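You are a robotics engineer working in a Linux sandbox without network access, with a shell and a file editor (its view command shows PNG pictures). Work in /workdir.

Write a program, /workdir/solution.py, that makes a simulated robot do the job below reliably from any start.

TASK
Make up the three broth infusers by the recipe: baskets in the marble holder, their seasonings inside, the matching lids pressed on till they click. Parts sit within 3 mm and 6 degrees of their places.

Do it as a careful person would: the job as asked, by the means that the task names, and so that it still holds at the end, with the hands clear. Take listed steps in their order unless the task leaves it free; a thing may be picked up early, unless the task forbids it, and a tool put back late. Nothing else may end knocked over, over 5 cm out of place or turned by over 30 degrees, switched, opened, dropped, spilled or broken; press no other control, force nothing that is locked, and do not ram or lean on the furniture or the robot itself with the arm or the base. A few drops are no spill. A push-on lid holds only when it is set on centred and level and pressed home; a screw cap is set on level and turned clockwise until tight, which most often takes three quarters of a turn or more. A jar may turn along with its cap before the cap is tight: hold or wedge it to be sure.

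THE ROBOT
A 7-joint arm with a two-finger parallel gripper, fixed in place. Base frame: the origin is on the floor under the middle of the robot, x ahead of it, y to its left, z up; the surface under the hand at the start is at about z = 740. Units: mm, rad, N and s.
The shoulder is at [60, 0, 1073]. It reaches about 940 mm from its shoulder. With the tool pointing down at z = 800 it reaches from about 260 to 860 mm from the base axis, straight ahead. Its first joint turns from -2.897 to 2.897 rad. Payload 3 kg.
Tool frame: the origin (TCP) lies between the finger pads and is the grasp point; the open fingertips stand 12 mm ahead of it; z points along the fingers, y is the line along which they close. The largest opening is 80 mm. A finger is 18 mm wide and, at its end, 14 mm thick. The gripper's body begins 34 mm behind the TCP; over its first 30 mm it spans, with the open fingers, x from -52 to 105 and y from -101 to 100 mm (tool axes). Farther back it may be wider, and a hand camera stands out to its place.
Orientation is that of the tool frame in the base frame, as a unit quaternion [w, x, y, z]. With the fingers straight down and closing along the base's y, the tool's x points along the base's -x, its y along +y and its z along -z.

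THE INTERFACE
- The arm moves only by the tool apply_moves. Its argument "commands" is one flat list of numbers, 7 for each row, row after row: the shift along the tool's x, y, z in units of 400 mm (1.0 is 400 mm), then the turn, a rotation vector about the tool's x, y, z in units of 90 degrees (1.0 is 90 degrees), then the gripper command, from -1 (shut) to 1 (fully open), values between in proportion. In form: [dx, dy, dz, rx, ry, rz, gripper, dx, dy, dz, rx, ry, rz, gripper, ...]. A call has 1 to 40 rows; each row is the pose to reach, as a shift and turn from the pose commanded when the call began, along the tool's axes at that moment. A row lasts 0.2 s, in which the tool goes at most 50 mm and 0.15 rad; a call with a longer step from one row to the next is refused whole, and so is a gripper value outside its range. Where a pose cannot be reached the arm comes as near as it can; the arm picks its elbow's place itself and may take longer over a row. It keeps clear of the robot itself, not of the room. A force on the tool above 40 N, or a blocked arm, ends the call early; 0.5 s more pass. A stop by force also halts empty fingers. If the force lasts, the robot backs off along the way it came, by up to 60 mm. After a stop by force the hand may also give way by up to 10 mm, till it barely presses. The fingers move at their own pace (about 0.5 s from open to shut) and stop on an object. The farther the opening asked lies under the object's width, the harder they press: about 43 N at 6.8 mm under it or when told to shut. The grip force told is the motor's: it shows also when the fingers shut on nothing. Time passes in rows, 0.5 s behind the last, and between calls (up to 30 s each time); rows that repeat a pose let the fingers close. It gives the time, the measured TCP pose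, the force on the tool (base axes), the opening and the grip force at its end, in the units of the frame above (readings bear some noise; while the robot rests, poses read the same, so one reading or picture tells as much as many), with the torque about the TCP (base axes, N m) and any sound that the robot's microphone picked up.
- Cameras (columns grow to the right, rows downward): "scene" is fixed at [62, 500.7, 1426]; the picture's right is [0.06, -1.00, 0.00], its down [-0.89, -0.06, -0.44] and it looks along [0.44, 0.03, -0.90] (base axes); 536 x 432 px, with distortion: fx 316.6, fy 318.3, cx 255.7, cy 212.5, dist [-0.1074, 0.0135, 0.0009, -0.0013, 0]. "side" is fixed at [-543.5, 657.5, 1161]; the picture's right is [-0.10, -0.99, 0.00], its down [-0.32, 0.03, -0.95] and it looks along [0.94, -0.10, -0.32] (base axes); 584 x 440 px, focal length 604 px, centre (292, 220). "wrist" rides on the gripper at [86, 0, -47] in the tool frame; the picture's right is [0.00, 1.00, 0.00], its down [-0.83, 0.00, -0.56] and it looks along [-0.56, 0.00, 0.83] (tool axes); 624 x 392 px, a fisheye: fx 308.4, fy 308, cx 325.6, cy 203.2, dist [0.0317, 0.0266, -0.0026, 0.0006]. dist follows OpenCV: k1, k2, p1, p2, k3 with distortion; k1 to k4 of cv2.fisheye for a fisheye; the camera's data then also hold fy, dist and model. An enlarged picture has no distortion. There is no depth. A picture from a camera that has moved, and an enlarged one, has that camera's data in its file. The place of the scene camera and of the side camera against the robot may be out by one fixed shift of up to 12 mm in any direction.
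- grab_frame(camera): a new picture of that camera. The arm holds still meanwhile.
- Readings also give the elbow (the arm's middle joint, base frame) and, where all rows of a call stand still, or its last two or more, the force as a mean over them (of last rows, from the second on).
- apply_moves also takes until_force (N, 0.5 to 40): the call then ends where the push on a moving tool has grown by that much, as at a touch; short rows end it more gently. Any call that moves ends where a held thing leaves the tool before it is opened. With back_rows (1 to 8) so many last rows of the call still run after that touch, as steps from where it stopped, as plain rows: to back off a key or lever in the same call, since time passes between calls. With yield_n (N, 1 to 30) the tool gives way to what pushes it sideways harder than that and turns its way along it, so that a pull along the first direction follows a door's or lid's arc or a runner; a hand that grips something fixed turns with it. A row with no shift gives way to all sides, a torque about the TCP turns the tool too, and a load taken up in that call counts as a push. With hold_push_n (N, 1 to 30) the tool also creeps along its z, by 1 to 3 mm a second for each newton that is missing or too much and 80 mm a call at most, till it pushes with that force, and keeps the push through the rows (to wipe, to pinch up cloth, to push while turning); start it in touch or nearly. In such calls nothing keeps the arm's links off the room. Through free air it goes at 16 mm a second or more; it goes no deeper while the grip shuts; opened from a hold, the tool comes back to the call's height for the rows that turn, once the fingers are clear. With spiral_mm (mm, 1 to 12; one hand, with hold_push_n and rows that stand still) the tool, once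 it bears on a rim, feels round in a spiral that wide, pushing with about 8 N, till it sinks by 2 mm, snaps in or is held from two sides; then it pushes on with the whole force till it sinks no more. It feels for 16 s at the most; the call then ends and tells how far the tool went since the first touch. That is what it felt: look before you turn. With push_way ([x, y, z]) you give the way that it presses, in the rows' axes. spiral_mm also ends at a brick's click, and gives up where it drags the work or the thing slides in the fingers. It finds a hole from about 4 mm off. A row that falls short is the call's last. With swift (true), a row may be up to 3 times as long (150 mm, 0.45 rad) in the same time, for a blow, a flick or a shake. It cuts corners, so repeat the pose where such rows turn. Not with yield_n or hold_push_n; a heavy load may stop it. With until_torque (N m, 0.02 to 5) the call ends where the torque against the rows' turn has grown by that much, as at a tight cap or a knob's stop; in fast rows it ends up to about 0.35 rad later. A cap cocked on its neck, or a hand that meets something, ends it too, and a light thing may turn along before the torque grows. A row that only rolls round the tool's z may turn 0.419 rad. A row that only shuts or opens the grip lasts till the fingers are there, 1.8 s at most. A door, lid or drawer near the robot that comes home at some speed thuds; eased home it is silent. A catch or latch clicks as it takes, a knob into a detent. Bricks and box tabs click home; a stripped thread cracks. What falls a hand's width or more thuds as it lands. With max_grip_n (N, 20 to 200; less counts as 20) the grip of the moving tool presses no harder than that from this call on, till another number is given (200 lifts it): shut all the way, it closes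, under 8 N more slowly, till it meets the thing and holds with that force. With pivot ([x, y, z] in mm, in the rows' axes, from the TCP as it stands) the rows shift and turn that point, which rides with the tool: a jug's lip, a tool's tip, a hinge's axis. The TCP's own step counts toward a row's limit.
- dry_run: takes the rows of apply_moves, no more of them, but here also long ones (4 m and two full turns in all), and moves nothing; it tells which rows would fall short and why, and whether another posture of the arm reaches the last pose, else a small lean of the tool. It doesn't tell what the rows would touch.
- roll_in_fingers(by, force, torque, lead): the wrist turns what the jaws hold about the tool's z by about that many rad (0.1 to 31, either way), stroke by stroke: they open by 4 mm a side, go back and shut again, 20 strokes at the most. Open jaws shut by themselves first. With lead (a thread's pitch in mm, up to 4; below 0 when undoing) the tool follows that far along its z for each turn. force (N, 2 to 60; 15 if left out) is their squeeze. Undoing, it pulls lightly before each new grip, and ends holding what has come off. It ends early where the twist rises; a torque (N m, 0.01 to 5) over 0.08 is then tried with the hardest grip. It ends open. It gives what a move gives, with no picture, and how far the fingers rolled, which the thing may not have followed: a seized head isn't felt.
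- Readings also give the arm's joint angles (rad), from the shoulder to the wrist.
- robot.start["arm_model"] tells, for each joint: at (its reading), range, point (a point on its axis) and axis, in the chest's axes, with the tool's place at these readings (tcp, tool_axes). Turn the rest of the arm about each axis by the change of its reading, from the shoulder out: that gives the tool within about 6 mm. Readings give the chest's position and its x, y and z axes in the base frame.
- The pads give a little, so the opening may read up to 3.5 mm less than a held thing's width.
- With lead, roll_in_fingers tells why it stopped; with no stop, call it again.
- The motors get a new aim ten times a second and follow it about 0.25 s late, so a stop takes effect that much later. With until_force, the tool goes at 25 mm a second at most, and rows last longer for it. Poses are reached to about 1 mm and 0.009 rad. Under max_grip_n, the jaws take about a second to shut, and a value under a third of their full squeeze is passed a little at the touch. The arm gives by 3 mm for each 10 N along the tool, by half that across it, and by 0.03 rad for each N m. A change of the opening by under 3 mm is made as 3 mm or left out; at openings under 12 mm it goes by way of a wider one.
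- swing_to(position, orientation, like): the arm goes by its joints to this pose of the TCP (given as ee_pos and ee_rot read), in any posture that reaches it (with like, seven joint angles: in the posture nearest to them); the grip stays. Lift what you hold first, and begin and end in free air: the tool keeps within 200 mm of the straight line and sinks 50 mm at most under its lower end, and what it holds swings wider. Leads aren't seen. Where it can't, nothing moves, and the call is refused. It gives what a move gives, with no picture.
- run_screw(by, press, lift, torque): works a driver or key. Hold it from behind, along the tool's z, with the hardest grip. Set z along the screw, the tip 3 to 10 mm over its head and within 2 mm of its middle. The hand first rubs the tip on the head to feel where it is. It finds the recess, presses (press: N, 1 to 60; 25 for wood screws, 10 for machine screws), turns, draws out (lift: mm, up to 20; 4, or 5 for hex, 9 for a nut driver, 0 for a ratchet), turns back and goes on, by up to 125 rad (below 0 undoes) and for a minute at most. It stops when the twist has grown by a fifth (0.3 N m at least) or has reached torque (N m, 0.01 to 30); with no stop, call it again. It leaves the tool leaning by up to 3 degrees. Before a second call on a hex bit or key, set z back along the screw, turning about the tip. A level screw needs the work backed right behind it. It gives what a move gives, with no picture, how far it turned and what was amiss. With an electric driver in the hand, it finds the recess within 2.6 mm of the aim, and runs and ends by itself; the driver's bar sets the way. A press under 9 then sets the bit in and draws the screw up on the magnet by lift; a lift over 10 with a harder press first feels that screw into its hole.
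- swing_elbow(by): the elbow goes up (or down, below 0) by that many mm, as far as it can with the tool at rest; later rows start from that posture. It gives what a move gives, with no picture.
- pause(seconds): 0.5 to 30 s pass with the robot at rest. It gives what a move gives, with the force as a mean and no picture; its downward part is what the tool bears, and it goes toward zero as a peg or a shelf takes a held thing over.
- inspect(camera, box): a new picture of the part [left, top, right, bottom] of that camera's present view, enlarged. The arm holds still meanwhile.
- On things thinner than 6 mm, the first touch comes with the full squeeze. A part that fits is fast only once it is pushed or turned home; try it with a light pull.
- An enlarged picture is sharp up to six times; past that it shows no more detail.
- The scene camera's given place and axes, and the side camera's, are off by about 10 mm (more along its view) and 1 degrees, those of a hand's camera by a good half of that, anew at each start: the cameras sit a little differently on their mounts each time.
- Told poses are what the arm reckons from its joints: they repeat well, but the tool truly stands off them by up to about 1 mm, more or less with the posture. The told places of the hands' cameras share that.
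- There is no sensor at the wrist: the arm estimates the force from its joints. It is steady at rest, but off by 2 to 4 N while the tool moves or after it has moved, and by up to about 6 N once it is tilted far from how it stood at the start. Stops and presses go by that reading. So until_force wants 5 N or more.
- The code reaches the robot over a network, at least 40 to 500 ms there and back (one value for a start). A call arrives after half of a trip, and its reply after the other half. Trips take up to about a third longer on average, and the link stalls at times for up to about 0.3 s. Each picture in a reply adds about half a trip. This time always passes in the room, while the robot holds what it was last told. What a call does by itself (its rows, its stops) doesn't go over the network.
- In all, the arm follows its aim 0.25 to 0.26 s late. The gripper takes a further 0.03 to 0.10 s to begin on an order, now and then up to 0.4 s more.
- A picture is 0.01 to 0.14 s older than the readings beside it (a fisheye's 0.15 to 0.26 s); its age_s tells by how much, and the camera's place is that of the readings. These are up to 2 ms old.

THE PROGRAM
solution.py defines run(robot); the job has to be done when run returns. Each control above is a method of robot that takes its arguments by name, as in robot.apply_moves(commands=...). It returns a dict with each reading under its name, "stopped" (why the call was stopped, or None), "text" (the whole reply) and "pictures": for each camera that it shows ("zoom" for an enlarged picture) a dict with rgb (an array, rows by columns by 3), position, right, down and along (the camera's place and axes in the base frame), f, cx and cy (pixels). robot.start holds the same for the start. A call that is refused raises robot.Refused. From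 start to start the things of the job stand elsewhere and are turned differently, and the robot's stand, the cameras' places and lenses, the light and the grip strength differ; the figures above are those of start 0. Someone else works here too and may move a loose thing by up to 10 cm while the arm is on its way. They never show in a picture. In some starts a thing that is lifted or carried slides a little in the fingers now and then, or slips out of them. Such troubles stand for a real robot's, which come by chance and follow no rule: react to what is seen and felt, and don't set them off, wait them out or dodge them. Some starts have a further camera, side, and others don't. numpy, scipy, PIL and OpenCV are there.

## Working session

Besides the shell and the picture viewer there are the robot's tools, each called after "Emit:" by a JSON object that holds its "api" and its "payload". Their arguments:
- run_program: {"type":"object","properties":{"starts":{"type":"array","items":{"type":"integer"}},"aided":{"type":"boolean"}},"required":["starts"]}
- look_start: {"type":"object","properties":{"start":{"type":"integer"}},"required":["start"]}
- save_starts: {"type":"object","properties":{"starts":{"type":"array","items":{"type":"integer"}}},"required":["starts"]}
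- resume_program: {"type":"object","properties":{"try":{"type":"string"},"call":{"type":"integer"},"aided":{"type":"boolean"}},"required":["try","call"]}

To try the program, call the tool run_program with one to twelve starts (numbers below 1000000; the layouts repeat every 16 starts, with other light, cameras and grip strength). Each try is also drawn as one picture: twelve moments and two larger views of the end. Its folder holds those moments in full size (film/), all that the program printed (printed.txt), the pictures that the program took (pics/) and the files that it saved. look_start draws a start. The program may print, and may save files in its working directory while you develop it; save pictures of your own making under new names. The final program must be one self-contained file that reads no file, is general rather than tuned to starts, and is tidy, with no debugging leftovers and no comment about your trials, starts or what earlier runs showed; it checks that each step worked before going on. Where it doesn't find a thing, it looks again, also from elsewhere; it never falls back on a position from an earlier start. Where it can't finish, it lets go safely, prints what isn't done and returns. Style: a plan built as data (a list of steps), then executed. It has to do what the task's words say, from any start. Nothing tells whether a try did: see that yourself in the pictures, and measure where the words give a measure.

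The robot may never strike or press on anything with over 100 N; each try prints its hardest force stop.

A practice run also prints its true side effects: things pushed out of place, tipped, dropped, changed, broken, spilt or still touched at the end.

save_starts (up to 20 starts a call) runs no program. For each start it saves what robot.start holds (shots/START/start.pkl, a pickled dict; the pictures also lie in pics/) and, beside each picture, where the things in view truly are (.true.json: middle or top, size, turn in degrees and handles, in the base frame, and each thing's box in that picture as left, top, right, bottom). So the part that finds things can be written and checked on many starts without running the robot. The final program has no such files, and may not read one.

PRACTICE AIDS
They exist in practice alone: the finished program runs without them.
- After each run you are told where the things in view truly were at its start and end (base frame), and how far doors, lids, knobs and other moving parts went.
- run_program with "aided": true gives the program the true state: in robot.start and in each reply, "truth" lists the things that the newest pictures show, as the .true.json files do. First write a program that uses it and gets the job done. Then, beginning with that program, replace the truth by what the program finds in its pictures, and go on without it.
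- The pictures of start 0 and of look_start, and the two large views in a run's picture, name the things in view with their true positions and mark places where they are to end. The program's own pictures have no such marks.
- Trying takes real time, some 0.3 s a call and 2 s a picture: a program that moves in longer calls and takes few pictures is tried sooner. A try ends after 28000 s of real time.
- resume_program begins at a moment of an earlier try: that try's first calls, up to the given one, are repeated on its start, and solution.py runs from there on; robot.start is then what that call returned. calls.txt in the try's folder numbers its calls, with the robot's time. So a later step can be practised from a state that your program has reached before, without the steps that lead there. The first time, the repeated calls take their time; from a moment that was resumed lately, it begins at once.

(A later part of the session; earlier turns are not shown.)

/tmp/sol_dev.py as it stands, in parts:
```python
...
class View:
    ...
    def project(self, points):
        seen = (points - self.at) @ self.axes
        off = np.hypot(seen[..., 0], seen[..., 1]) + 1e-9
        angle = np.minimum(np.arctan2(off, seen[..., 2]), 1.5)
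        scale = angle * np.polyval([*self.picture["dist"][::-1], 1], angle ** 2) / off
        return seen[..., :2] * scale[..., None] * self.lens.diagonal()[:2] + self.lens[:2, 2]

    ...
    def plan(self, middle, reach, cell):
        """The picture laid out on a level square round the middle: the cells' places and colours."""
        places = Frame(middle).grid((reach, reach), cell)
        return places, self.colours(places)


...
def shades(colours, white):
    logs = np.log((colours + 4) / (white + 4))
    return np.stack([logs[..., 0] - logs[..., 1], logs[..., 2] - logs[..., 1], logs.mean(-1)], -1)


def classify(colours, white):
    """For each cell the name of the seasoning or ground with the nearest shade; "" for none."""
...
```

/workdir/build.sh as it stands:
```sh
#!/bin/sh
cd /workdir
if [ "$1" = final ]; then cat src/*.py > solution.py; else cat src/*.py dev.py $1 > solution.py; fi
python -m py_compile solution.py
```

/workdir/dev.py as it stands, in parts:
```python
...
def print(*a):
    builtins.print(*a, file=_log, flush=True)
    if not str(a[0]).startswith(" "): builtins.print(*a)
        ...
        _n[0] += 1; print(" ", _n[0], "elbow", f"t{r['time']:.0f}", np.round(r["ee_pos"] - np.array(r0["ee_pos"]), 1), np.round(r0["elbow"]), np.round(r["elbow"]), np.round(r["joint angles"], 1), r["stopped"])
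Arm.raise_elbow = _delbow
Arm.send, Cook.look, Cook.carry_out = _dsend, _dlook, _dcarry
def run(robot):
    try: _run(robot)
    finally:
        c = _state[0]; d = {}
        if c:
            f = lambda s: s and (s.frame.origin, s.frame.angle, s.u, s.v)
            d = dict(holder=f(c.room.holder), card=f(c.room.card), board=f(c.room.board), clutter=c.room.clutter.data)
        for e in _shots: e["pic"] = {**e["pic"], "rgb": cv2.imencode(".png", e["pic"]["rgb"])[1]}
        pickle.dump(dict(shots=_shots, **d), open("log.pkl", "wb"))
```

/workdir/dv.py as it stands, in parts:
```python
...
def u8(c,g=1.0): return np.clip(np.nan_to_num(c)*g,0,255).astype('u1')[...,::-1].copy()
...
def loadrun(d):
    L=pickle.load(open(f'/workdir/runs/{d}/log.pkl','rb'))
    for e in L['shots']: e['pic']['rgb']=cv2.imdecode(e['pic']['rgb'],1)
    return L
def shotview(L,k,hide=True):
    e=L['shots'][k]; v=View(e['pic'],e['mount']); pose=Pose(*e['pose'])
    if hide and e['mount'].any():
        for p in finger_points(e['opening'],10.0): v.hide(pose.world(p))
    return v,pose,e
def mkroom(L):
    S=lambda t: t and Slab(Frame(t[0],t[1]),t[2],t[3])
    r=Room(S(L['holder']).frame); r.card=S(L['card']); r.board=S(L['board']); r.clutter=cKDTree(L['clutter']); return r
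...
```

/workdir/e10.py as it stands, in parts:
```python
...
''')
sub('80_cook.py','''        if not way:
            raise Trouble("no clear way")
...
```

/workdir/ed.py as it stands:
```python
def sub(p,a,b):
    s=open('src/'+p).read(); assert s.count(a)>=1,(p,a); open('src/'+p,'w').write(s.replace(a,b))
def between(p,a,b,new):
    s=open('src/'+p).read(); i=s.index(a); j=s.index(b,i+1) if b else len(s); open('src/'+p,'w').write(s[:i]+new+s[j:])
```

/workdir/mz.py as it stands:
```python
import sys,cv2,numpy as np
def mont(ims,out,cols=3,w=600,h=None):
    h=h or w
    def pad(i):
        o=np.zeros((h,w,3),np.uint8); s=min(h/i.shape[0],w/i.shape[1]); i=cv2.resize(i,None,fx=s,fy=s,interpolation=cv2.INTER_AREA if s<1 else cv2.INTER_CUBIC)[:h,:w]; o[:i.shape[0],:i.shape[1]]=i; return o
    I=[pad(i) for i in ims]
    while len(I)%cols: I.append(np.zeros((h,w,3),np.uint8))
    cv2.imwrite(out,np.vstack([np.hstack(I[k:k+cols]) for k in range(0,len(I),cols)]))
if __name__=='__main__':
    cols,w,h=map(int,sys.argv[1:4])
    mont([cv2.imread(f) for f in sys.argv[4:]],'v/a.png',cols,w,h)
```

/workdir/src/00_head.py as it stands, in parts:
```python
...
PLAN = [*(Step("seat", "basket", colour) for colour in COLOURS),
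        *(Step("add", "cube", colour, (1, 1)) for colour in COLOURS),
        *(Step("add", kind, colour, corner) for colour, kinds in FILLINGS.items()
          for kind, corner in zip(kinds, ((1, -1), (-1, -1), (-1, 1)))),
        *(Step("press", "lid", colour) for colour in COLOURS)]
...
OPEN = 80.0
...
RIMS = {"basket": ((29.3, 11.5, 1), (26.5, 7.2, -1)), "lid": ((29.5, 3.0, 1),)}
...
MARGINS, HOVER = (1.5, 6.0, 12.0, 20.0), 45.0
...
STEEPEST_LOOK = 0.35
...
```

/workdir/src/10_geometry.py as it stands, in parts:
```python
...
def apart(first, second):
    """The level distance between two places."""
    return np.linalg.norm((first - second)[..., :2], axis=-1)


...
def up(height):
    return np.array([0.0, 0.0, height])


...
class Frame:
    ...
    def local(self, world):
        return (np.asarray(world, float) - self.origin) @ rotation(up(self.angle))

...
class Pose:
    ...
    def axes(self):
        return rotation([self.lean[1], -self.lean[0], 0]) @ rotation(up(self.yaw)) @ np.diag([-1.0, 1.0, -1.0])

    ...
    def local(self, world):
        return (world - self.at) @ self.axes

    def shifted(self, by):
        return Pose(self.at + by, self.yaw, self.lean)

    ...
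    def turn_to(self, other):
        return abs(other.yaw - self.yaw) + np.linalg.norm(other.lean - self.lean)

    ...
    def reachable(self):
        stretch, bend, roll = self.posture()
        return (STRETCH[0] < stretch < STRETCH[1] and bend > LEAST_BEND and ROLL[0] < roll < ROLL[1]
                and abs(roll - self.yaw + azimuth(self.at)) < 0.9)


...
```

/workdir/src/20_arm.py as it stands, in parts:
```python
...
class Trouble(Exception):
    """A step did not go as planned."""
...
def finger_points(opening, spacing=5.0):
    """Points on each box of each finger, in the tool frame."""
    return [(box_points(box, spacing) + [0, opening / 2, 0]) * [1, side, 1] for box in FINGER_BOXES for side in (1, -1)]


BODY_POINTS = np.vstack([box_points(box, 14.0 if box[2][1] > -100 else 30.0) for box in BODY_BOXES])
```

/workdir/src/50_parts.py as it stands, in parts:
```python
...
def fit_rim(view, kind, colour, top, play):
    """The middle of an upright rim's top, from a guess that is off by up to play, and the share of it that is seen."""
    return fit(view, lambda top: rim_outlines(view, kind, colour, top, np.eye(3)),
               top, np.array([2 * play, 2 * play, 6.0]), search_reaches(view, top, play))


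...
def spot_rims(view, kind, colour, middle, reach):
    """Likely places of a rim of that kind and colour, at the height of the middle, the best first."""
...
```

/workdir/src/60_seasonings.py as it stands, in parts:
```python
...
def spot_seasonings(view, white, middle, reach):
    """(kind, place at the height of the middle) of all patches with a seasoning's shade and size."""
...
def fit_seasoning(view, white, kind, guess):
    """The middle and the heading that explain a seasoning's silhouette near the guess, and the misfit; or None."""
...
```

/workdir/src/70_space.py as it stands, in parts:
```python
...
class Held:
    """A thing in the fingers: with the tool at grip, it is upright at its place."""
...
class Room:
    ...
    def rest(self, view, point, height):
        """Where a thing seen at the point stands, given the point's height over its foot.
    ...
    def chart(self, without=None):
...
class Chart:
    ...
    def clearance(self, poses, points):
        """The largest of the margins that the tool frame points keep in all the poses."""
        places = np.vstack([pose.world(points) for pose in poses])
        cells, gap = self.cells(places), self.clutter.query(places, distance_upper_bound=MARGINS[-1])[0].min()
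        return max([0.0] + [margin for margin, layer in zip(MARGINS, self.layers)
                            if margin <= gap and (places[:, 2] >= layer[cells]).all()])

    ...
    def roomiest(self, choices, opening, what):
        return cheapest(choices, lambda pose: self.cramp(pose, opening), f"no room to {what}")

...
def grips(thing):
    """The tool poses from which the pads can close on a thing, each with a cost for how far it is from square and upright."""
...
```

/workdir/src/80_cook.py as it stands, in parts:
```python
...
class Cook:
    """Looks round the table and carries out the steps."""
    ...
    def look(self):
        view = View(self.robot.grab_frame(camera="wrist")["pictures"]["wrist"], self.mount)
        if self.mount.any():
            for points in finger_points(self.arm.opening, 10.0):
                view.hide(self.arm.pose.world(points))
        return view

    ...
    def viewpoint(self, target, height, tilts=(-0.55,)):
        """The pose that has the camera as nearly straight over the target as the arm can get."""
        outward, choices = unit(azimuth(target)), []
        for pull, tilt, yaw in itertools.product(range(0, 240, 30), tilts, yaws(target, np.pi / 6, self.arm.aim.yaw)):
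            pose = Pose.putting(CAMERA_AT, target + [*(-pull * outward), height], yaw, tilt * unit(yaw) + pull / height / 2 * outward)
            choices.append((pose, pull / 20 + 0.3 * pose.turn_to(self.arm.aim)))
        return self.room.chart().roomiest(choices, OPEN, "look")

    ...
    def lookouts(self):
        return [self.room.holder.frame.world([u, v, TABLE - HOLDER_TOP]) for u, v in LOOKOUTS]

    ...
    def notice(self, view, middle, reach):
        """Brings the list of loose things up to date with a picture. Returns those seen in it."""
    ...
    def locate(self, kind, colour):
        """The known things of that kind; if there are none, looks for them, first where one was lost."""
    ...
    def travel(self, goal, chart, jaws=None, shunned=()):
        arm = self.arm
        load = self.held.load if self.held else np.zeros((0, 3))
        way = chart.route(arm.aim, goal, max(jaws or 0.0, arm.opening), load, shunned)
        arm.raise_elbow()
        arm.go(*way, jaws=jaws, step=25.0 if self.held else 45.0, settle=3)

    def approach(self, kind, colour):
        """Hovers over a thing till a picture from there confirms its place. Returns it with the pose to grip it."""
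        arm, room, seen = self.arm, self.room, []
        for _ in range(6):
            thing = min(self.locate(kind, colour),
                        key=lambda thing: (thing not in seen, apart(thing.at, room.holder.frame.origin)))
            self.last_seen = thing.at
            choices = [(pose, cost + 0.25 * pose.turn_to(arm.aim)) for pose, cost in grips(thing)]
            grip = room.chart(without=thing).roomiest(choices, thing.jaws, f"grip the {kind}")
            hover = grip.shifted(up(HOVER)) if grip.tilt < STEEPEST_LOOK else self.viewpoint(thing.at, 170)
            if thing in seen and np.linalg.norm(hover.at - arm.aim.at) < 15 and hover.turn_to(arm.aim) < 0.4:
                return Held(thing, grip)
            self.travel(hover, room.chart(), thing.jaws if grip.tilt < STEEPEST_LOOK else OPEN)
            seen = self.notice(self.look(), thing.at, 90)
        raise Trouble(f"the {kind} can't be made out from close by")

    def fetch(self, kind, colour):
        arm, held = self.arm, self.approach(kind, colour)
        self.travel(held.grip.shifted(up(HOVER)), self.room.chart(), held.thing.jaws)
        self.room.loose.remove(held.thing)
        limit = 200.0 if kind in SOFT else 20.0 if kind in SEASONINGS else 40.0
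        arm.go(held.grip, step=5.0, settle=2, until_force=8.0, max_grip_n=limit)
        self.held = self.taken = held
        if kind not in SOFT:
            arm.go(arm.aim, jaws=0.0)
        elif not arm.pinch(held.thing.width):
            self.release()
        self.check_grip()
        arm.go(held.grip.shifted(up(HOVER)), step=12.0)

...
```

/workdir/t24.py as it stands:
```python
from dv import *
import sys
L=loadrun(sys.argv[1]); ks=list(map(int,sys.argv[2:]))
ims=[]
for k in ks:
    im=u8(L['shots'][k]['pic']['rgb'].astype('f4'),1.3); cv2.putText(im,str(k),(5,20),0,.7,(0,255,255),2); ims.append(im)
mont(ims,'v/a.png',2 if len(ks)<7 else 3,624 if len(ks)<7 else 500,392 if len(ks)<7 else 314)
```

```bash
cd /workdir && cat > t44.py <<'EOF'
from dv import *
import sys
run=sys.argv[1]; L=loadrun(run); r=mkroom(L); S=int(run.split('start')[1])
c=Cook.__new__(Cook); c.room=r; c.wanted=[(s.kind, s.colour if s.kind in RIMS else "") for s in PLAN]
kind=sys.argv[2]
for k in map(int,sys.argv[3:]):
    v,pose,e=shotview(L,k); c.white=e['white']
    mid=v.at+v.axes[:,2]*(740-v.at[2])/v.axes[2,2]
    c.notice(v,mid,260 if k<12 else 90)
print([(t.name,t.at.round()) for t in r.loose])
t=[t for t in r.loose if t.kind==kind][0]; ch=r.chart(without=t)
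import collections
C=collections.Counter()
for pose,cost in grips(t):
    poses=[pose.shifted(up(x)) for x in np.linspace(0,HOVER,5)]
    C[(poses[0].reachable(),poses[-1].reachable(),ch.clearance(poses,BODY_POINTS),ch.clearance(poses,np.vstack(finger_points(t.jaws))))]+=1
for k,n in sorted(C.items()): print(k,n)
print(r.board.frame.origin,r.board.u,r.board.v,r.clutter.query(t.at))
EOF
python t44.py 054_start6 'spring onion' 10
```

```text
[(('garlic', ''), array([135., 751., 760.])), (('mushroom', ''), array([135., 667., 760.])), (('shallot', ''), array([178., 793., 760.])), (('lemongrass', ''), array([176., 622., 760.])), (('cube', ''), array([306., 748., 760.])), (('cube', ''), array([222., 835., 760.])), (('cube', ''), array([264., 792., 760.])), (('ginger', ''), array([220., 750., 760.])), (('spring onion', ''), array([ 91., 709., 760.])), (('chilli', ''), array([262., 706., 760.])), (('lime', ''), array([218., 664., 760.])), (('carrot', ''), array([177., 707., 760.]))]
(np.False_, np.False_, 0.0, 0.0) 40
(np.False_, np.False_, 0.0, 1.5) 65
(np.False_, np.False_, 1.5, 0.0) 22
(np.False_, np.False_, 1.5, 1.5) 15
(np.False_, np.False_, 6.0, 0.0) 7
(np.False_, np.False_, 6.0, 1.5) 7
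(np.False_, np.False_, 12.0, 0.0) 30
(np.False_, np.False_, 12.0, 1.5) 13
(np.False_, np.False_, 20.0, 0.0) 39
(np.False_, np.False_, 20.0, 1.5) 28
(np.False_, np.True_, 0.0, 0.0) 6
(np.False_, np.True_, 0.0, 1.5) 2
(np.False_, np.True_, 1.5, 0.0) 1
(np.False_, np.True_, 1.5, 1.5) 2
(np.False_, np.True_, 6.0, 0.0) 1
(np.False_, np.True_, 12.0, 0.0) 2
(np.False_, np.True_, 12.0, 1.5) 3
(np.False_, np.True_, 20.0, 0.0) 1
(np.False_, np.True_, 20.0, 1.5) 1
(np.True_, np.False_, 20.0, 1.5) 2
(np.True_, np.True_, 0.0, 0.0) 38
(np.True_, np.True_, 0.0, 1.5) 30
(np.True_, np.True_, 1.5, 0.0) 22
(np.True_, np.True_, 1.5, 1.5) 10
(np.True_, np.True_, 6.0, 0.0) 24
(np.True_, np.True_, 6.0, 1.5) 16
(np.True_, np.True_, 12.0, 0.0) 69
(np.True_, np.True_, 12.0, 1.5) 34
(np.True_, np.True_, 20.0, 0.0) 140
(np.True_, np.True_, 20.0, 1.5) 86
[191.77 722.27 752.  ] (-127.46099090576172, 127.46099090576172) (-92.41447448730469, 92.41447448730469) (185.4429906444206, 7804)
```

```bash
cd /workdir && cat > t45.py <<'EOF'
from dv import *
import sys
run='054_start6'; L=loadrun(run); r=mkroom(L)
c=Cook.__new__(Cook); c.room=r; c.wanted=[(s.kind, s.colour if s.kind in RIMS else "") for s in PLAN]
lo=c.lookouts()
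for k,m,reach in ((8,lo[0],260),(9,lo[1],260),(10,lo[2],260),(12,[383,414,795],90),(15,[660,528,795],90),(18,[581,429,795],90),(21,[306,748,760],90),(23,[264,791,760],90),(25,[222,834,760],90)):
    v,pose,e=shotview(L,k); c.white=e['white']
    s=c.notice(v,np.array(m,float),reach); print(k,[(t.kind,t.colour,t.at.round(),round(t.misfit,1)) for t in s if t.kind=='spring onion' or k>10])
print([(t.name,t.at.round()) for t in r.loose])
EOF
python t45.py; python t24.py 054_start6 10 25
```

```text
8 [('spring onion', '', array([329., 421., 748.]), np.float64(3.2))]
9 []
10 [('spring onion', '', array([ 91., 709., 760.]), np.float64(1.7))]
12 [('basket', 'green', array([383., 415., 795.]), np.float64(0.1))]
15 [('lid', 'yellow', array([767., 495., 750.]), 0.0), ('basket', 'red', array([659., 529., 795.]), np.float64(0.0)), ('spring onion', '', array([658., 393., 748.]), np.float64(3.4))]
18 [('lid', 'green', array([670., 380., 750.]), 0.0), ('basket', 'yellow', array([581., 430., 795.]), np.float64(0.1))]
21 [('cube', '', array([304., 748., 760.]), np.float64(1.3)), ('garlic', '', array([267., 759., 760.]), np.float64(2.9))]
23 [('cube', '', array([263., 791., 760.]), np.float64(1.4)), ('chilli', '', array([264., 707., 760.]), np.float64(1.6)), ('mushroom', '', array([220., 756., 760.]), np.float64(3.2))]
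25 [('cube', '', array([222., 834., 760.]), np.float64(1.5))]
[(('lid', 'green'), array([670., 380., 750.])), (('lid', 'yellow'), array([767., 495., 750.])), (('lid', 'red'), array([526., 296., 750.])), (('basket', 'red'), array([659., 529., 795.])), (('basket', 'green'), array([383., 415., 795.])), (('basket', 'yellow'), array([581., 430., 795.])), (('cube', ''), array([222., 834., 760.])), (('garlic', ''), array([135., 752., 760.])), (('mushroom', ''), array([135., 667., 760.])), (('shallot', ''), array([178., 793., 760.])), (('lemongrass', ''), array([176., 622., 760.])), (('cube', ''), array([263., 791., 760.])), (('chilli', ''), array([264., 707., 760.])), (('spring onion', ''), array([ 91., 709., 760.])), (('ginger', ''), array([220., 750., 760.])), (('lime', ''), array([218., 664., 760.])), (('carrot', ''), array([177., 707., 760.]))]
```

View /workdir/v/a.png

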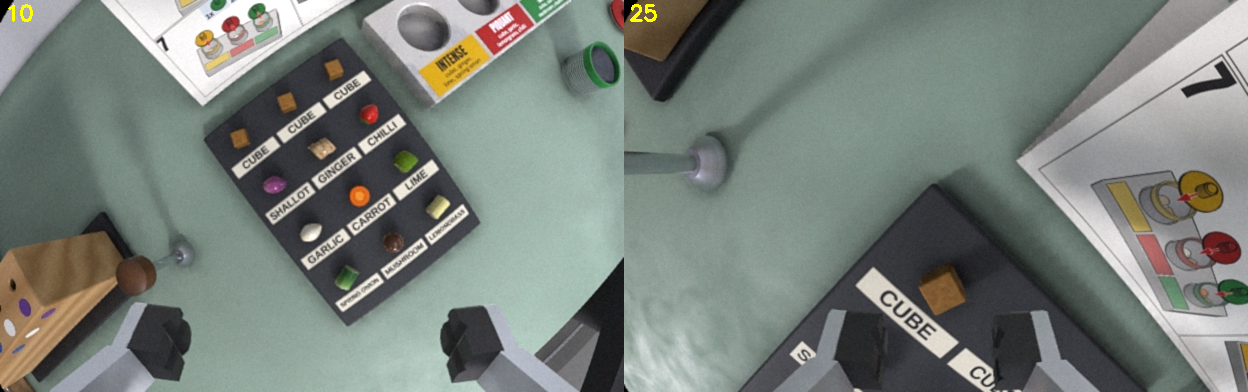

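```bash
cd /workdir && cat > t45.py <<'EOF'
from dv import *
import sys
run='054_start6'; L=loadrun(run); r=mkroom(L); r.clutter=cKDTree(np.zeros((0,3)))
c=Cook.__new__(Cook); c.room=r; c.wanted=[(s.kind, s.colour if s.kind in RIMS else "") for s in PLAN]
lo=c.lookouts()
for k,m,reach in ((10,lo[2],260),):
    v,pose,e=shotview(L,k); c.white=e['white']
    s=c.notice(v,np.array(m,float),reach); print(k,[(t.kind,t.colour,t.at.round(),round(t.misfit,1),v.project(t.at).round()) for t in s ])
print([(t.name,t.at.round()) for t in r.loose])
EOF
python t45.py; cat src/60_seasonings.py src/55_room.py
```

```text
10 [('cube', '', array([306., 748., 760.]), np.float64(1.6), array([333.,  69.])), ('cube', '', array([264., 792., 760.]), np.float64(1.8), array([287., 102.])), ('cube', '', array([222., 835., 760.]), np.float64(1.6), array([240., 138.])), ('ginger', '', array([220., 750., 760.]), np.float64(1.8), array([322., 148.])), ('lime', '', array([218., 664., 760.]), np.float64(2.3), array([405., 161.])), ('spring onion', '', array([ 91., 709., 760.]), np.float64(1.7), array([346., 278.])), ('garlic', '', array([135., 752., 760.]), np.float64(0.9), array([310., 232.])), ('lemongrass', '', array([176., 622., 760.]), np.float64(1.3), array([438., 207.])), ('chilli', '', array([262., 706., 760.]), np.float64(2.2), array([369., 114.])), ('carrot', '', array([177., 707., 760.]), np.float64(2.4), array([359., 196.])), ('mushroom', '', array([135., 667., 760.]), np.float64(0.9), array([393., 242.])), ('shallot', '', array([178., 793., 760.]), np.float64(1.1), array([274., 185.]))]
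[(('garlic', ''), array([135., 752., 760.])), (('mushroom', ''), array([135., 667., 760.])), (('shallot', ''), array([178., 793., 760.])), (('lemongrass', ''), array([176., 622., 760.])), (('cube', ''), array([306., 748., 760.])), (('cube', ''), array([222., 835., 760.])), (('spring onion', ''), array([ 91., 709., 760.])), (('cube', ''), array([264., 792., 760.])), (('ginger', ''), array([220., 750., 760.])), (('chilli', ''), array([262., 706., 760.])), (('lime', ''), array([218., 664., 760.])), (('carrot', ''), array([177., 707., 760.]))]
# ---------------------------------------------------------------- seasonings

def surface(kind):
    """Points on a seasoning, about its middle."""
    shape, size, _ = SEASONINGS[kind]
    points = np.array([[*(np.cos(rise) * way[:2]), np.sin(rise)]
                       for rise in np.linspace(-1.5, 1.5, 12) for way in circle(24) @ rotation(up(0.01))])
    for axes in ROUND_ABOUT[shape]:
        points[:, axes] /= np.linalg.norm(points[:, axes], axis=1, keepdims=True)
    return points * size / 2


def spot_seasonings(view, white, middle, reach):
    """(kind, place at the height of the middle) of all patches with a seasoning's shade and size."""
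    places, colours = view.plan(middle, reach + 20, 1.0)
    names = classify(cv2.GaussianBlur(colours, (0, 0), 0.8), white)
    radius = np.hypot(*np.mgrid[-20:21, -20:21])
    core, ring = radius <= 7.5, (radius >= 15) & (radius <= 20)
    found = []
    for kind in SEASONINGS:
        score = cv2.filter2D((names == kind).astype(np.float32), -1, core / core.sum() - 1.5 * ring / ring.sum())
        found += [(kind, places[blob].mean(0)) for blob in blobs(score > 0.55, 3, 400)]
    return found


def silhouette(names, kind):
    """The cells (of 0.5 mm) that the seasoning in the middle covers, or None."""
    around, counts = np.unique(np.r_[names[0], names[-1], names[:, 0], names[:, -1]], return_counts=True)
    mask = ~np.isin(names, [*GROUNDS, *PALE, *around[counts > 60]]) | np.isin(names, PALE if kind in PALE else kind)
    if kind not in PALE:
        mask = cv2.morphologyEx(mask.astype(np.uint8), cv2.MORPH_CLOSE, disc(4))
    mask = cv2.morphologyEx(mask.astype(np.uint8), cv2.MORPH_OPEN, disc(14 if kind in PALE else 6))
    return next((blob for blob in blobs(mask, 600, 3200) if blob[38:59, 38:59].mean() > 0.5), None)


def lettering(colours, white, blob):
    """The depth of the darkest stroke in a patch: it tells a label from a pale seasoning."""
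    light = np.where(blob, cv2.GaussianBlur(np.nan_to_num(shades(colours, white)[..., 2]), (0, 0), 1.0), -3.0)
    return cv2.morphologyEx(light, cv2.MORPH_BLACKHAT, disc(12))[cv2.erode(blob.astype(np.uint8), disc(5)) > 0].max()


def fit_seasoning(view, white, kind, guess):
    """The middle and the heading that explain a seasoning's silhouette near the guess, and the misfit; or None."""
    places, colours = view.plan(guess, 24, 0.5)
    names = classify(cv2.GaussianBlur(colours, (0, 0), 1.0), white)
    blob = silhouette(names, kind)
    if blob is None or np.isnan(colours[cv2.dilate(blob.astype(np.uint8), disc(2)) > 0]).any():
        return None
    ways, sight = circle(24)[:, :2], guess - view.at
    extents = ((places[blob] - guess)[:, :2] @ ways.T).max(0)
    basis, points, fits = np.c_[ways, np.ones(len(ways))], surface(kind), []
    for heading in np.radians(np.arange(0, 180, 3)):
        turned = points @ rotation(up(heading)).T
        shadow = turned[:, :2] - np.outer(turned[:, 2], sight[:2] / sight[2])
        values, squares = np.linalg.lstsq(basis, extents - (shadow @ ways.T).max(0), rcond=None)[:2]
        fits.append((np.sqrt(squares[0] / len(ways)), heading, *values))
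    misfit, heading, dx, dy, growth = min(fits)
    misfit += abs(growth) / 2 + (12 * lettering(colours, white, blob) if kind in PALE else 3 * (names[blob] != kind).mean())
    return (guess + [dx, dy, 0], heading, misfit) if misfit < (3.0 if kind in PALE else 4.0) else None


def inside(view, white, top):
    """The shades, in cells of 1 mm, of what lies in the basket with that top."""
    middle = np.array([*top[:2], WELL_FLOOR + 14])
    places, colours = view.plan(middle, 45, 1.0)
    seen = shades(cv2.GaussianBlur(colours, (0, 0), 1.2), white)
    around = apart(places, middle) > 38
    return np.where(apart(places, middle)[..., None] < 25, seen - np.nanmedian(seen[around], 0), 0)


def changed_area(before, now):
    changed = (np.abs(now - before) > [0.15, 0.15, 0.2]).any(-1)
    return cv2.morphologyEx(changed.astype(np.uint8), cv2.MORPH_OPEN, disc(2)).sum()


# ---------------------------------------------------------------- card, board and clutter

def stereo(first, second):
    """The places of the marks that two pictures have in common."""
    sift = cv2.SIFT_create(contrastThreshold=0.015)
    (marks, looks), (others, other_looks) = (
        sift.detectAndCompute(cv2.cvtColor(view.picture["rgb"], cv2.COLOR_RGB2GRAY), None) for view in (first, second))
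    pairs = [best for best, next_best in cv2.BFMatcher().knnMatch(looks, other_looks, k=2)
             if best.distance < 0.8 * next_best.distance]
    rays = first.rays([marks[pair.queryIdx].pt for pair in pairs])
    other_rays = second.rays([others[pair.trainIdx].pt for pair in pairs])
    across, base = np.cross(rays, other_rays), second.at - first.at
    size = np.linalg.norm(across, axis=1) + 1e-9
    depth = (np.cross(base, other_rays) * across).sum(1) / size ** 2
    return (first.at + depth[:, None] * rays)[(np.abs(across @ base) / size < 1.5) & (depth > 0)]


def on_card(u, rise):
    """Card frame places from the distance to the right and up the slope."""
    return np.stack([u, rise * np.sin(CARD_LEAN), rise * np.cos(CARD_LEAN)], -1)


def find_card(views, holder):
    """The ground under the recipe card, in the frame of its lower right corner; or None."""
    marks = holder.local(np.vstack([stereo(*pair) for pair in itertools.combinations(views, 2)]))
    u, v, z = (marks + up(HOLDER_TOP - TABLE)).T
    raised = (z > 40) & (z < 270) & (v > 40) & (v < 400) & (np.abs(u) < 450)
    if raised.sum() < 15:
        return None
    u, foot = u[raised], (v - z * np.tan(CARD_LEAN))[raised]
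    line = least_squares(lambda ab: ab[0] + ab[1] * u - foot, [np.median(foot), 0.0], loss="cauchy", f_scale=3.0)
    if (np.abs(line.fun) < 4).sum() < 15:
        return None
    frame = Frame(holder.world([0, line.x[0], TABLE - HOLDER_TOP]), holder.angle + np.arctan(line.x[1]))
    along = np.arange(-600.0, 500.0)
    places = frame.world(on_card(*np.meshgrid(along, np.arange(20.0, 160.0, 2))))
    light = np.concatenate([view.colours(places).min(-1) for view in views])
    paper = np.nanquantile(np.vstack([light, 0 * along]), 0.7, axis=0)
    window = np.r_[-np.ones(20), np.ones(20), np.zeros(int(CARD_WIDTH) - 40), np.ones(20), -np.ones(20)]
    right = along[np.correlate(paper, window).argmax() + len(window) - 20]
    return Slab(Frame(frame.world([right, 0, 0]), frame.angle), (-CARD_WIDTH, 0), (0, CARD_LENGTH * np.sin(CARD_LEAN)))


def find_board(view, white):
    """The top of the dark board, if all of it is in the picture; or None."""
    places, colours = view.plan(np.array([*view.at[:2], BOARD_TOP]), 400, 2.0)
    dark = (classify(cv2.GaussianBlur(colours, (0, 0), 0.8), white) == "board").astype(np.uint8)
    dark = cv2.morphologyEx(dark, cv2.MORPH_OPEN, disc(1))
    solid = cv2.morphologyEx(cv2.morphologyEx(dark, cv2.MORPH_CLOSE, disc(8)), cv2.MORPH_OPEN, disc(20))
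    for blob in blobs(solid, 38000 / 4, 65000 / 4):
        middle, (width, length), degrees = cv2.minAreaRect(places[blob][:, :2].astype(np.float32))
        if blob.sum() * 4 > 0.8 * width * length:
            frame = Frame(np.array([*middle, BOARD_TOP]), np.radians(degrees))
            return Slab(frame, (-width / 2, width / 2), (-length / 2, length / 2))
    return None


def find_clutter(views, white, middle, reach):
    """Places where something hides the table in one picture while none shows it bare.
    What is known has to be hidden in the pictures."""
    places = np.vstack([Frame(np.array([*middle[:2], TABLE + height])).grid((reach, reach), 3.0)
                        for height in np.linspace(0, CLUTTER_HEIGHT, 12)])
    covered, bare = [], []
    for view in views:
        colours = cv2.GaussianBlur(view.colours(places), (0, 0), 0.5)
        bare.append(np.isin(classify(colours, white), ("table", "shadow")))
        covered.append(~np.isnan(colours[..., 0]) & (apart(view.level(places, TABLE), middle) < reach))
    taken = np.any(covered, 0) & ~np.any(bare, 0)
    return places[cv2.morphologyEx(taken.astype(np.uint8), cv2.MORPH_OPEN, disc(2)) > 0]
```

```bash
cd /workdir && python - <<'EOF'
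from ed import *
between('80_cook.py','    def approach(self, kind, colour):','    def fetch(','''    def approach(self, kind, colour):
        """Hovers over a thing till a picture from there, or two from close by, confirm its place.
        Returns it with the pose to grip it."""
        arm, room, seen, earlier = self.arm, self.room, [], []
        for _ in range(6):
            thing = min(self.locate(kind, colour),
                        key=lambda thing: (thing not in seen, apart(thing.at, room.holder.frame.origin)))
            self.last_seen = thing.at
            choices = [(pose, cost + 0.25 * pose.turn_to(arm.aim)) for pose, cost in grips(thing)]
            grip = room.chart(without=thing).roomiest(choices, thing.jaws, f"grip the {kind}")
            hover = grip.shifted(up(HOVER)) if grip.tilt < STEEPEST_LOOK else self.viewpoint(thing.at, 170)
            there = np.linalg.norm(hover.at - arm.aim.at) < 15 and hover.turn_to(arm.aim) < 0.4
            if thing in seen and (there or any(other.name == thing.name and apart(other.at, thing.at) < 5 for other in earlier)):
                return Held(thing, grip)
            self.travel(hover, room.chart(), thing.jaws if grip.tilt < STEEPEST_LOOK else OPEN)
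            earlier, seen = seen, self.notice(self.look(), thing.at, 90)
        raise Trouble(f"the {kind} can't be made out from close by")

''')
s=open('dev.py').read()
s=s.replace("Arm.raise_elbow = _delbow","""Arm.raise_elbow = _delbow
_notice = Cook.notice
def _dnotice(self, view, middle, reach):
    before = list(self.room.loose); seen = _notice(self, view, middle, reach); now = self.room.loose
    f = lambda t: f"{t.colour}{t.kind}@{t.at[0]:.0f},{t.at[1]:.0f},{t.at[2]:.0f}/{t.misfit:.1f}"
    same = lambda t, l: any(o.name == t.name and apart(o.at, t.at) < 5 for o in l)
    _shots[-1]["notice"] = (middle, reach)
    print("   notice +", *[f(t) for t in now if not same(t, before)], "| -", *[f(t) for t in before if not same(t, now)], "| =", *[f(t) for t in seen if t in now and same(t, before)], "| x", *[f(t) for t in seen if t not in now])
    return seen
Cook.notice = _dnotice""")
open('dev.py','w').write(s)
EOF
./build.sh
```

```text
(no output)
```

Emit:
{"api": "run_program", "payload": {"starts": [6,9,10]}}

```text
start 6: the program ran to its end; ended at 210 s after 113 calls; force stops 0; side effects: none; picture: runs/055_start6/film.png
truly, at the start (base frame, mm): yellow infuser basket middle [581.0, 429.0, 767.0], turned -56.0 degrees; bouillon cube middle [222.0, 834.0, 759.0], turned -64.0 degrees; ginger chunk middle [221.0, 749.0, 760.0], turned -51.0 degrees; lime chunk middle [220.0, 664.0, 761.0], turned -38.0 degrees; spring onion chunk middle [93.0, 709.0, 760.0], turned -25.0 degrees; red infuser basket middle [660.0, 528.0, 767.0], turned -35.0 degrees; bouillon cube middle [264.0, 791.0, 759.0], turned -62.0 degrees; small peeled clove middle [136.0, 751.0, 760.0], turned -49.0 degrees; lemongrass chunk middle [176.0, 623.0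, 759.0], turned -36.0 degrees; red cherry pepper middle [263.0, 706.0, 760.0], turned -23.0 degrees; green infuser basket middle [383.0, 414.0, 767.0], turned -50.0 degrees; bouillon cube middle [306.0, 748.0, 759.0], turned -60.0 degrees; carrot chunk middle [178.0, 707.0, 759.0], turned -47.0 degrees; mushroom cap middle [135.0, 666.0, 760.0], turned -34.0 degrees; small shallot middle [179.0, 792.0, 760.0], turned -71.0 degrees; yellow infuser lid middle [768.0, 494.0, 755.0], turned -35.0 degrees
truly, at the end (base frame, mm): yellow infuser basket middle [370.0, 656.0, 777.0], turned -57.0 degrees; bouillon cube middle [386.0, 659.0, 761.0], turned -152.0 degrees; ginger chunk middle [221.0, 749.0, 760.0], turned -51.0 degrees; lime chunk middle [220.0, 664.0, 761.0], turned -38.0 degrees; spring onion chunk middle [93.0, 709.0, 760.0], turned -25.0 degrees; red infuser basket middle [435.0, 592.0, 777.0], turned -50.0 degrees; bouillon cube middle [447.0, 592.0, 761.0], turned -73.0 degrees; small peeled clove middle [136.0, 751.0, 760.0], turned -49.0 degrees; lemongrass chunk middle [176.0, 623.0, 759.0], turned -36.0 degrees; red cherry pepper middle [263.0, 706.0, 760.0], turned -23.0 degrees; green infuser basket middle [500.0, 526.0, 777.0], turned -64.0 degrees; bouillon cube middle [513.0, 527.0, 761.0], turned -79.0 degrees; carrot chunk middle [178.0, 707.0, 759.0], turned -47.0 degrees; mushroom cap middle [135.0, 666.0, 760.0], turned -34.0 degrees; small shallot middle [179.0, 792.0, 761.0], turned -71.0 degrees; yellow infuser lid middle [768.0, 494.0, 755.0], turned -35.0 degrees
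Could not add the spring onion of the yellow infuser: no room to grip the spring onion.
Could not add the spring onion of the yellow infuser: no room to grip the spring onion.
Could not add the spring onion of the yellow infuser: no room to grip the spring onion.
Could not add the spring onion of the yellow infuser: no room to grip the spring onion.
Could not add the spring onion of the yellow infuser: no room to grip the spring onion.
Not done: add the spring onion of the yellow infuser.
Not done: add the lime of the yellow infuser.
Not done: add the ginger of the yellow infuser.
Not done: add the chilli of the red infuser.
Not done: add the lemongrass of the red infuser.
Not done: add the garlic of the red infuser.
Not done: add the shallot of the green infuser.
Not done: add the mushroom of the green infuser.
Not done: add the carrot of the green infuser.
Not done: press the lid of the green infuser.
Not done: press the lid of the red infuser.
Not done: press the lid of the yellow infuser.

start 9: the program ran to its end; ended at 462 s after 162 calls; force stops 0; side effects: none; picture: runs/055_start9/film.png
truly, at the start (base frame, mm): yellow infuser basket middle [580.0, 448.0, 767.0], turned -51.0 degrees; bouillon cube middle [204.0, 835.0, 759.0], turned -64.0 degrees; ginger chunk middle [203.0, 750.0, 760.0], turned -51.0 degrees; lime chunk middle [202.0, 665.0, 761.0], turned -38.0 degrees; spring onion chunk middle [75.0, 709.0, 760.0], turned -25.0 degrees; red infuser basket middle [623.0, 592.0, 767.0], turned -17.0 degrees; bouillon cube middle [246.0, 792.0, 759.0], turned -62.0 degrees; small peeled clove middle [118.0, 751.0, 760.0], turned -49.0 degrees; lemongrass chunk middle [159.0, 623.0, 759.0], turned -36.0 degrees; red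 cherry pepper middle [245.0, 707.0, 760.0], turned -23.0 degrees; green infuser basket middle [447.0, 313.0, 767.0], turned -10.0 degrees; bouillon cube middle [288.0, 749.0, 759.0], turned -60.0 degrees; carrot chunk middle [160.0, 708.0, 759.0], turned -47.0 degrees; mushroom cap middle [117.0, 666.0, 760.0], turned -34.0 degrees; small shallot middle [161.0, 793.0, 760.0], turned -71.0 degrees; yellow infuser lid middle [714.0, 466.0, 755.0], turned -74.0 degrees
truly, at the end (base frame, mm): yellow infuser basket middle [580.0, 448.0, 767.0], turned -51.0 degrees; bouillon cube middle [204.0, 835.0, 759.0], turned -64.0 degrees; ginger chunk middle [203.0, 750.0, 760.0], turned -51.0 degrees; lime chunk middle [202.0, 665.0, 761.0], turned -38.0 degrees; spring onion chunk middle [75.0, 709.0, 760.0], turned -25.0 degrees; red infuser basket middle [623.0, 592.0, 767.0], turned -17.0 degrees; bouillon cube middle [246.0, 792.0, 759.0], turned -62.0 degrees; small peeled clove middle [118.0, 751.0, 760.0], turned -49.0 degrees; lemongrass chunk middle [159.0, 623.0, 759.0], turned -36.0 degrees; red cherry pepper middle [245.0, 707.0, 760.0], turned -23.0 degrees; green infuser basket middle [501.0, 526.0, 777.0], turned -10.0 degrees; bouillon cube middle [288.0, 749.0, 759.0], turned -60.0 degrees; carrot chunk middle [160.0, 708.0, 759.0], turned -47.0 degrees; mushroom cap middle [117.0, 666.0, 760.0], turned -34.0 degrees; small shallot middle [161.0, 793.0, 760.0], turned -71.0 degrees; yellow infuser lid middle [714.0, 466.0, 755.0], turned -74.0 degrees
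Could not seat the basket of the red infuser: the basket can't be made out from close by.
Could not seat the basket of the red infuser: the basket can't be made out from close by.
Could not seat the basket of the red infuser: the basket can't be made out from close by.
Could not seat the basket of the red infuser: the basket can't be made out from close by.
Could not seat the basket of the red infuser: the basket can't be made out from close by.
Not done: seat the basket of the red infuser.
Not done: seat the basket of the yellow infuser.
Not done: add the cube of the green infuser.
Not done: add the cube of the red infuser.
Not done: add the cube of the yellow infuser.
Not done: add the spring onion of the yellow infuser.
Not done: add the lime of the yellow infuser.
Not done: add the ginger of the yellow infuser.
Not done: add the chilli of the red infuser.
Not done: add the lemongrass of the red infuser.
Not done: add the garlic of the red infuser.
Not done: add the shallot of the green infuser.
Not done: add the mushroom of the green infuser.
Not done: add the carrot of the green infuser.
Not done: press the lid of the green infuser.
Not done: press the lid of the red infuser.
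Not done: press the lid of the yellow infuser.

start 10: the program ran to its end; ended at 533 s after 247 calls; force stops 0; side effects: none; picture: runs/055_start10/film.png
truly, at the start (base frame, mm): yellow infuser basket middle [581.0, 457.0, 767.0], turned -50.0 degrees; bouillon cube middle [182.0, 838.0, 759.0], turned -59.0 degrees; ginger chunk middle [187.0, 753.0, 760.0], turned -46.0 degrees; lime chunk middle [192.0, 668.0, 761.0], turned -33.0 degrees; spring onion chunk middle [63.0, 702.0, 760.0], turned -20.0 degrees; red infuser basket middle [668.0, 590.0, 767.0], turned -25.0 degrees; bouillon cube middle [227.0, 798.0, 759.0], turned -57.0 degrees; small peeled clove middle [102.0, 747.0, 760.0], turned -44.0 degrees; lemongrass chunk middle [153.0, 623.0, 759.0], turned -31.0 degrees; red cherry pepper middle [232.0, 713.0, 760.0], turned -18.0 degrees; green infuser basket middle [406.0, 433.0, 767.0], turned -16.0 degrees; bouillon cube middle [272.0, 758.0, 759.0], turned -55.0 degrees; carrot chunk middle [147.0, 708.0, 759.0], turned -42.0 degrees; mushroom cap middle [108.0, 663.0, 760.0], turned -29.0 degrees; small shallot middle [142.0, 793.0, 760.0], turned -66.0 degrees; yellow infuser lid middle [712.0, 432.0, 755.0], turned -57.0 degrees
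truly, at the end (base frame, mm): yellow infuser basket middle [371.0, 656.0, 777.0], turned -50.0 degrees; bouillon cube middle [382.0, 651.0, 761.0], turned 51.0 degrees; ginger chunk middle [187.0, 753.0, 760.0], turned -46.0 degrees; lime chunk middle [192.0, 668.0, 761.0], turned -33.0 degrees; spring onion chunk middle [354.0, 657.0, 762.0], turned 86.0 degrees; red infuser basket middle [436.0, 591.0, 777.0], turned -85.0 degrees; bouillon cube middle [447.0, 590.0, 761.0], turned -54.0 degrees; small peeled clove middle [102.0, 747.0, 760.0], turned -44.0 degrees; lemongrass chunk middle [153.0, 623.0, 759.0], turned -31.0 degrees; red cherry pepper middle [232.0, 713.0, 760.0], turned -18.0 degrees; green infuser basket middle [500.0, 527.0, 777.0], turned -13.0 degrees; bouillon cube middle [509.0, 526.0, 761.0], turned -60.0 degrees; carrot chunk middle [147.0, 708.0, 759.0], turned -42.0 degrees; mushroom cap middle [108.0, 663.0, 760.0], turned -29.0 degrees; small shallot middle [142.0, 793.0, 760.0], turned -66.0 degrees; yellow infuser lid middle [712.0, 432.0, 755.0], turned -57.0 degrees
Could not add the lime of the yellow infuser: the lime can't be made out from close by.
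Could not add the lime of the yellow infuser: the lime can't be made out from close by.
Could not add the lime of the yellow infuser: the lime can't be made out from close by.
Could not add the lime of the yellow infuser: the lime can't be made out from close by.
Could not add the lime of the yellow infuser: the lime can't be made out from close by.
Not done: add the lime of the yellow infuser.
Not done: add the ginger of the yellow infuser.
Not done: add the chilli of the red infuser.
Not done: add the lemongrass of the red infuser.
Not done: add the garlic of the red infuser.
Not done: add the shallot of the green infuser.
Not done: add the mushroom of the green infuser.
Not done: add the carrot of the green infuser.
Not done: press the lid of the green infuser.
Not done: press the lid of the red infuser.
Not done: press the lid of the yellow infuser.
```

```bash
cd /workdir && grep 'notice\|look \|==' runs/055_start6/log.txt | grep -v '^ *[0-9]* look [0-7]$' | cut -c1-330 | head -40; echo; grep 'notice\|look \|==' runs/055_start9/log.txt | sed -n '/basket of the red/,$p' | head -14 | cut -c1-250; echo;  grep 'notice\|look \|==' runs/055_start10/log.txt | sed -n '/add the lime/,$p' | head -14 | cut -c1-250
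```

```text
  19 look 8
   notice + greenbasket@382,414,795/0.0 redbasket@658,528,795/0.0 yellowbasket@580,430,795/0.0 redlid@525,297,750/0.0 greenlid@669,380,750/0.0 | - | = | x
  21 look 9
   notice + yellowlid@767,496,750/0.0 | - | = redbasket@659,529,795/0.0 yellowbasket@580,430,795/0.0 redlid@525,296,750/0.0 greenlid@670,380,750/0.0 | x
  23 look 10
   notice + mushroom@134,666,760/0.8 garlic@135,751,760/0.8 shallot@178,793,760/1.0 lemongrass@176,622,760/1.2 cube@306,749,760/1.6 cube@222,835,760/1.7 ginger@220,750,760/1.7 spring onion@91,709,760/1.7 cube@264,792,760/1.8 lime@218,664,760/2.2 chilli@262,707,760/2.2 carrot@177,708,760/2.4 | - | = | x
  25 look 11
  == seat the basket of the green infuser cpu 17
  27 look 12
   notice + | - | = greenbasket@383,415,795/0.0 | x
  34 look 13
  41 look 14
  == seat the basket of the red infuser cpu 18
  43 look 15
   notice + | - | = redbasket@659,529,795/0.0 yellowlid@767,495,750/0.0 | x spring onion@659,393,748/3.5
  49 look 16
  55 look 17
  == seat the basket of the yellow infuser cpu 20
  57 look 18
   notice + spring onion@490,538,778/2.2 | - spring onion@91,709,760/1.7 | = greenlid@670,380,750/0.0 yellowbasket@580,430,795/0.1 | x
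  63 look 19
  70 look 20
  == add the cube of the green infuser cpu 22
  72 look 21
   notice + | - | = cube@304,748,760/1.4 | x
  82 look 22
  == add the cube of the red infuser cpu 23
  84 look 23
   notice + | - | = cube@263,791,760/1.4 chilli@263,707,760/1.1 | x mushroom@218,755,760/3.8
  94 look 24
  == add the cube of the yellow infuser cpu 24
  96 look 25
   notice + | - | = cube@222,834,760/1.5 | x
  107 look 26
  == add the spring onion of the yellow infuser cpu 25

  == seat the basket of the red infuser cpu 18
  40 look 15
   notice + | - redbasket@623,592,795/0.0 | = | x
  42 look 16
   notice + redbasket@624,592,795/0.0 | - | = yellowlid@715,466,750/0.0 redlid@579,323,750/0.0 yellowbasket@581,447,795/0.0 greenlid@697,361,750/0.0 | x
  44 look 17
   notice + | - redbasket@624,592,795/0.0 | = | x
  46 look 18
   notice + redbasket@624,592,795/0.0 | - | = yellowlid@715,466,750/0.0 redlid@579,323,750/0.0 yellowbasket@581,447,795/0.0 greenlid@697,361,750/0.0 | x
  48 look 19
   notice + | - redbasket@624,592,795/0.0 | = | x
  50 look 20
   notice + redbasket@624,592,795/0.0 | - | = yellowlid@715,467,750/0.0 redlid@579,323,750/0.0 yellowbasket@581,447,795/0.0 greenlid@696,362,750/0.0 | x
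  52 look 21

  == add the lime of the yellow infuser cpu 27
  125 look 29
   notice + | - lime@192,668,760/1.9 carrot@147,707,760/3.1 | = garlic@102,750,760/1.5 lemongrass@153,624,760/0.9 chilli@233,714,760/1.7 mushroom@108,663,760/1.6 | x
  127 look 30
   notice + lime@192,668,760/1.9 carrot@147,709,760/2.5 | - | = ginger@187,754,760/1.6 garlic@102,749,760/1.3 lemongrass@153,624,760/1.4 chilli@233,714,760/2.1 mushroom@108,664,760/0.9 shallot@142,794,760/1.2 | x
  129 look 31
   notice + | - lime@192,668,760/1.9 | = garlic@102,749,760/1.0 lemongrass@153,624,760/1.0 chilli@233,714,760/1.7 carrot@148,711,760/1.9 mushroom@109,663,760/1.5 | x
  131 look 32
   notice + lime@192,667,760/2.1 | - | = ginger@187,754,760/1.6 garlic@102,748,760/1.2 lemongrass@153,623,760/1.3 chilli@232,713,760/2.0 carrot@147,709,760/2.4 mushroom@109,663,760/0.9 shallot@142,793,760/1.2 | x
  133 look 33
   notice + | - carrot@147,709,760/2.4 lime@192,667,760/2.1 | = garlic@102,750,760/0.9 lemongrass@153,624,760/0.9 chilli@233,714,760/1.7 mushroom@109,663,760/1.6 | x
  135 look 34
   notice + lime@192,668,760/2.1 carrot@148,709,760/2.5 | - | = ginger@187,754,760/1.5 garlic@102,748,760/1.3 lemongrass@153,623,760/1.1 chilli@232,713,760/2.1 mushroom@109,663,760/0.9 shallot@142,793,760/1.0 | x
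  137 look 35
```

```bash
cd /workdir && cat > t46.py <<'EOF'
from dv import *
import sys
ims=[]
for a in sys.argv[1:]:
    run,k=a.split(':'); L=loadrun(run); im=u8(L['shots'][int(k)]['pic']['rgb'].astype('f4'),1.3); cv2.putText(im,a,(5,20),0,.6,(0,255,255),2); ims.append(im)
mont(ims,'v/a.png',2 if len(ims)<7 else 3,624 if len(ims)<7 else 500,392 if len(ims)<7 else 314)
EOF
python t46.py 055_start9:15 055_start10:29 055_start6:18 055_start10:30
cat > t47.py <<'EOF'
from dv import *
L=loadrun('055_start9'); r=mkroom(L); v,pose,e=shotview(L,15); print(pose)
for g in spot_rims(v,'basket','red',np.array([623,592,795.]),90):
    print(g, r.rest(v,g,55), fit_rim(v,'basket','red',g,5.0), r.card.frame.local(g), r.card.frame.local(v.at))
L=loadrun('055_start10'); r=mkroom(L); v,pose,e=shotview(L,29); w=e['white']
m=np.array([192,668,760.]); print(spot_seasonings(v,w,m,90)); print(fit_seasoning(v,w,'lime',m+up(.5)))
p,c=v.plan(m,24,.5); n=classify(cv2.GaussianBlur(c,(0,0),1.0),w); print(np.unique(n[30:66,30:66],return_counts=True)); print(shades(c,w)[36:61:6,36:61:6].reshape(-1,3))
EOF
python t47.py
```

```text
Pose(at=array([622.2, 590.1, 836.2]), yaw=np.float64(1.567935098417841), lean=array([0. , 0.3]))
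[623. 595. 795.] [623. 595. 795.] (array([623.  , 591.03, 796.04]), np.float64(0.6416666666666667)) [63.74 80.12 54.87] [134.22  24.38 103.03]
[('lime', array([190.3 , 664.87, 760.  ])), ('garlic', array([148.15, 595.79, 760.  ])), ('garlic', array([136.33, 606.33, 760.  ])), ('garlic', array([129.22, 612.3 , 760.  ])), ('garlic', array([186.94, 636.01, 760.  ])), ('garlic', array([103.85, 634.76, 760.  ])), ('garlic', array([ 83.9, 651.2, 760. ])), ('garlic', array([164.03, 656.05, 760.  ])), ('garlic', array([141.25, 676.5 , 760.  ])), ('garlic', array([223.2, 678.6, 760. ])), ('garlic', array([123.67, 691.67, 760.  ])), ('garlic', array([201.1 , 698.02, 760.  ])), ('garlic', array([100.19, 712.44, 760.  ])), ('garlic', array([159.37, 734.71, 760.  ])), ('garlic', array([238.53, 739.77, 760.  ])), ('garlic', array([101.29, 749.09, 760.  ])), ('garlic', array([135.5, 755.9, 760. ])), ('garlic', array([114.33, 777.67, 760.  ])), ('lemongrass', array([153.  , 623.66, 760.  ])), ('chilli', array([234.27, 714.3 , 760.  ])), ('carrot', array([147.86, 711.08, 760.  ])), ('mushroom', array([108.65, 664.15, 760.  ]))]
None
(array(['board', 'lemongrass', 'lime', 'shadow', 'spring onion'], dtype='<U12'), array([ 22, 206, 920,  29, 119]))
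[[-0.14 -0.98 -0.72]
 [-0.14 -0.97 -0.62]
 [-0.15 -1.   -0.63]
 [-0.17 -1.05 -0.63]
 [-0.07 -0.39 -0.17]
 [-0.13 -1.01 -0.64]
 [-0.17 -1.   -0.59]
 [-0.17 -1.05 -0.63]
 [-0.09 -0.46 -0.26]
 [-0.21 -0.84 -0.66]
 [-0.18 -1.1  -0.67]
 [-0.14 -0.93 -0.59]
 [-0.08 -0.45 -0.24]
 [-0.21 -0.87 -0.75]
 [-0.31 -1.15 -0.96]
 [-0.07 -0.37 -0.18]
 [-0.1  -0.42 -0.24]
 [-0.32 -1.29 -0.94]
 [-0.29 -1.1  -0.9 ]
 [-0.27 -0.99 -0.91]
 [-0.28 -1.14 -0.83]
 [-0.29 -1.22 -0.93]
 [-0.26 -1.08 -0.88]
 [-0.26 -0.84 -0.84]
 [-0.2  -0.71 -0.95]]
```

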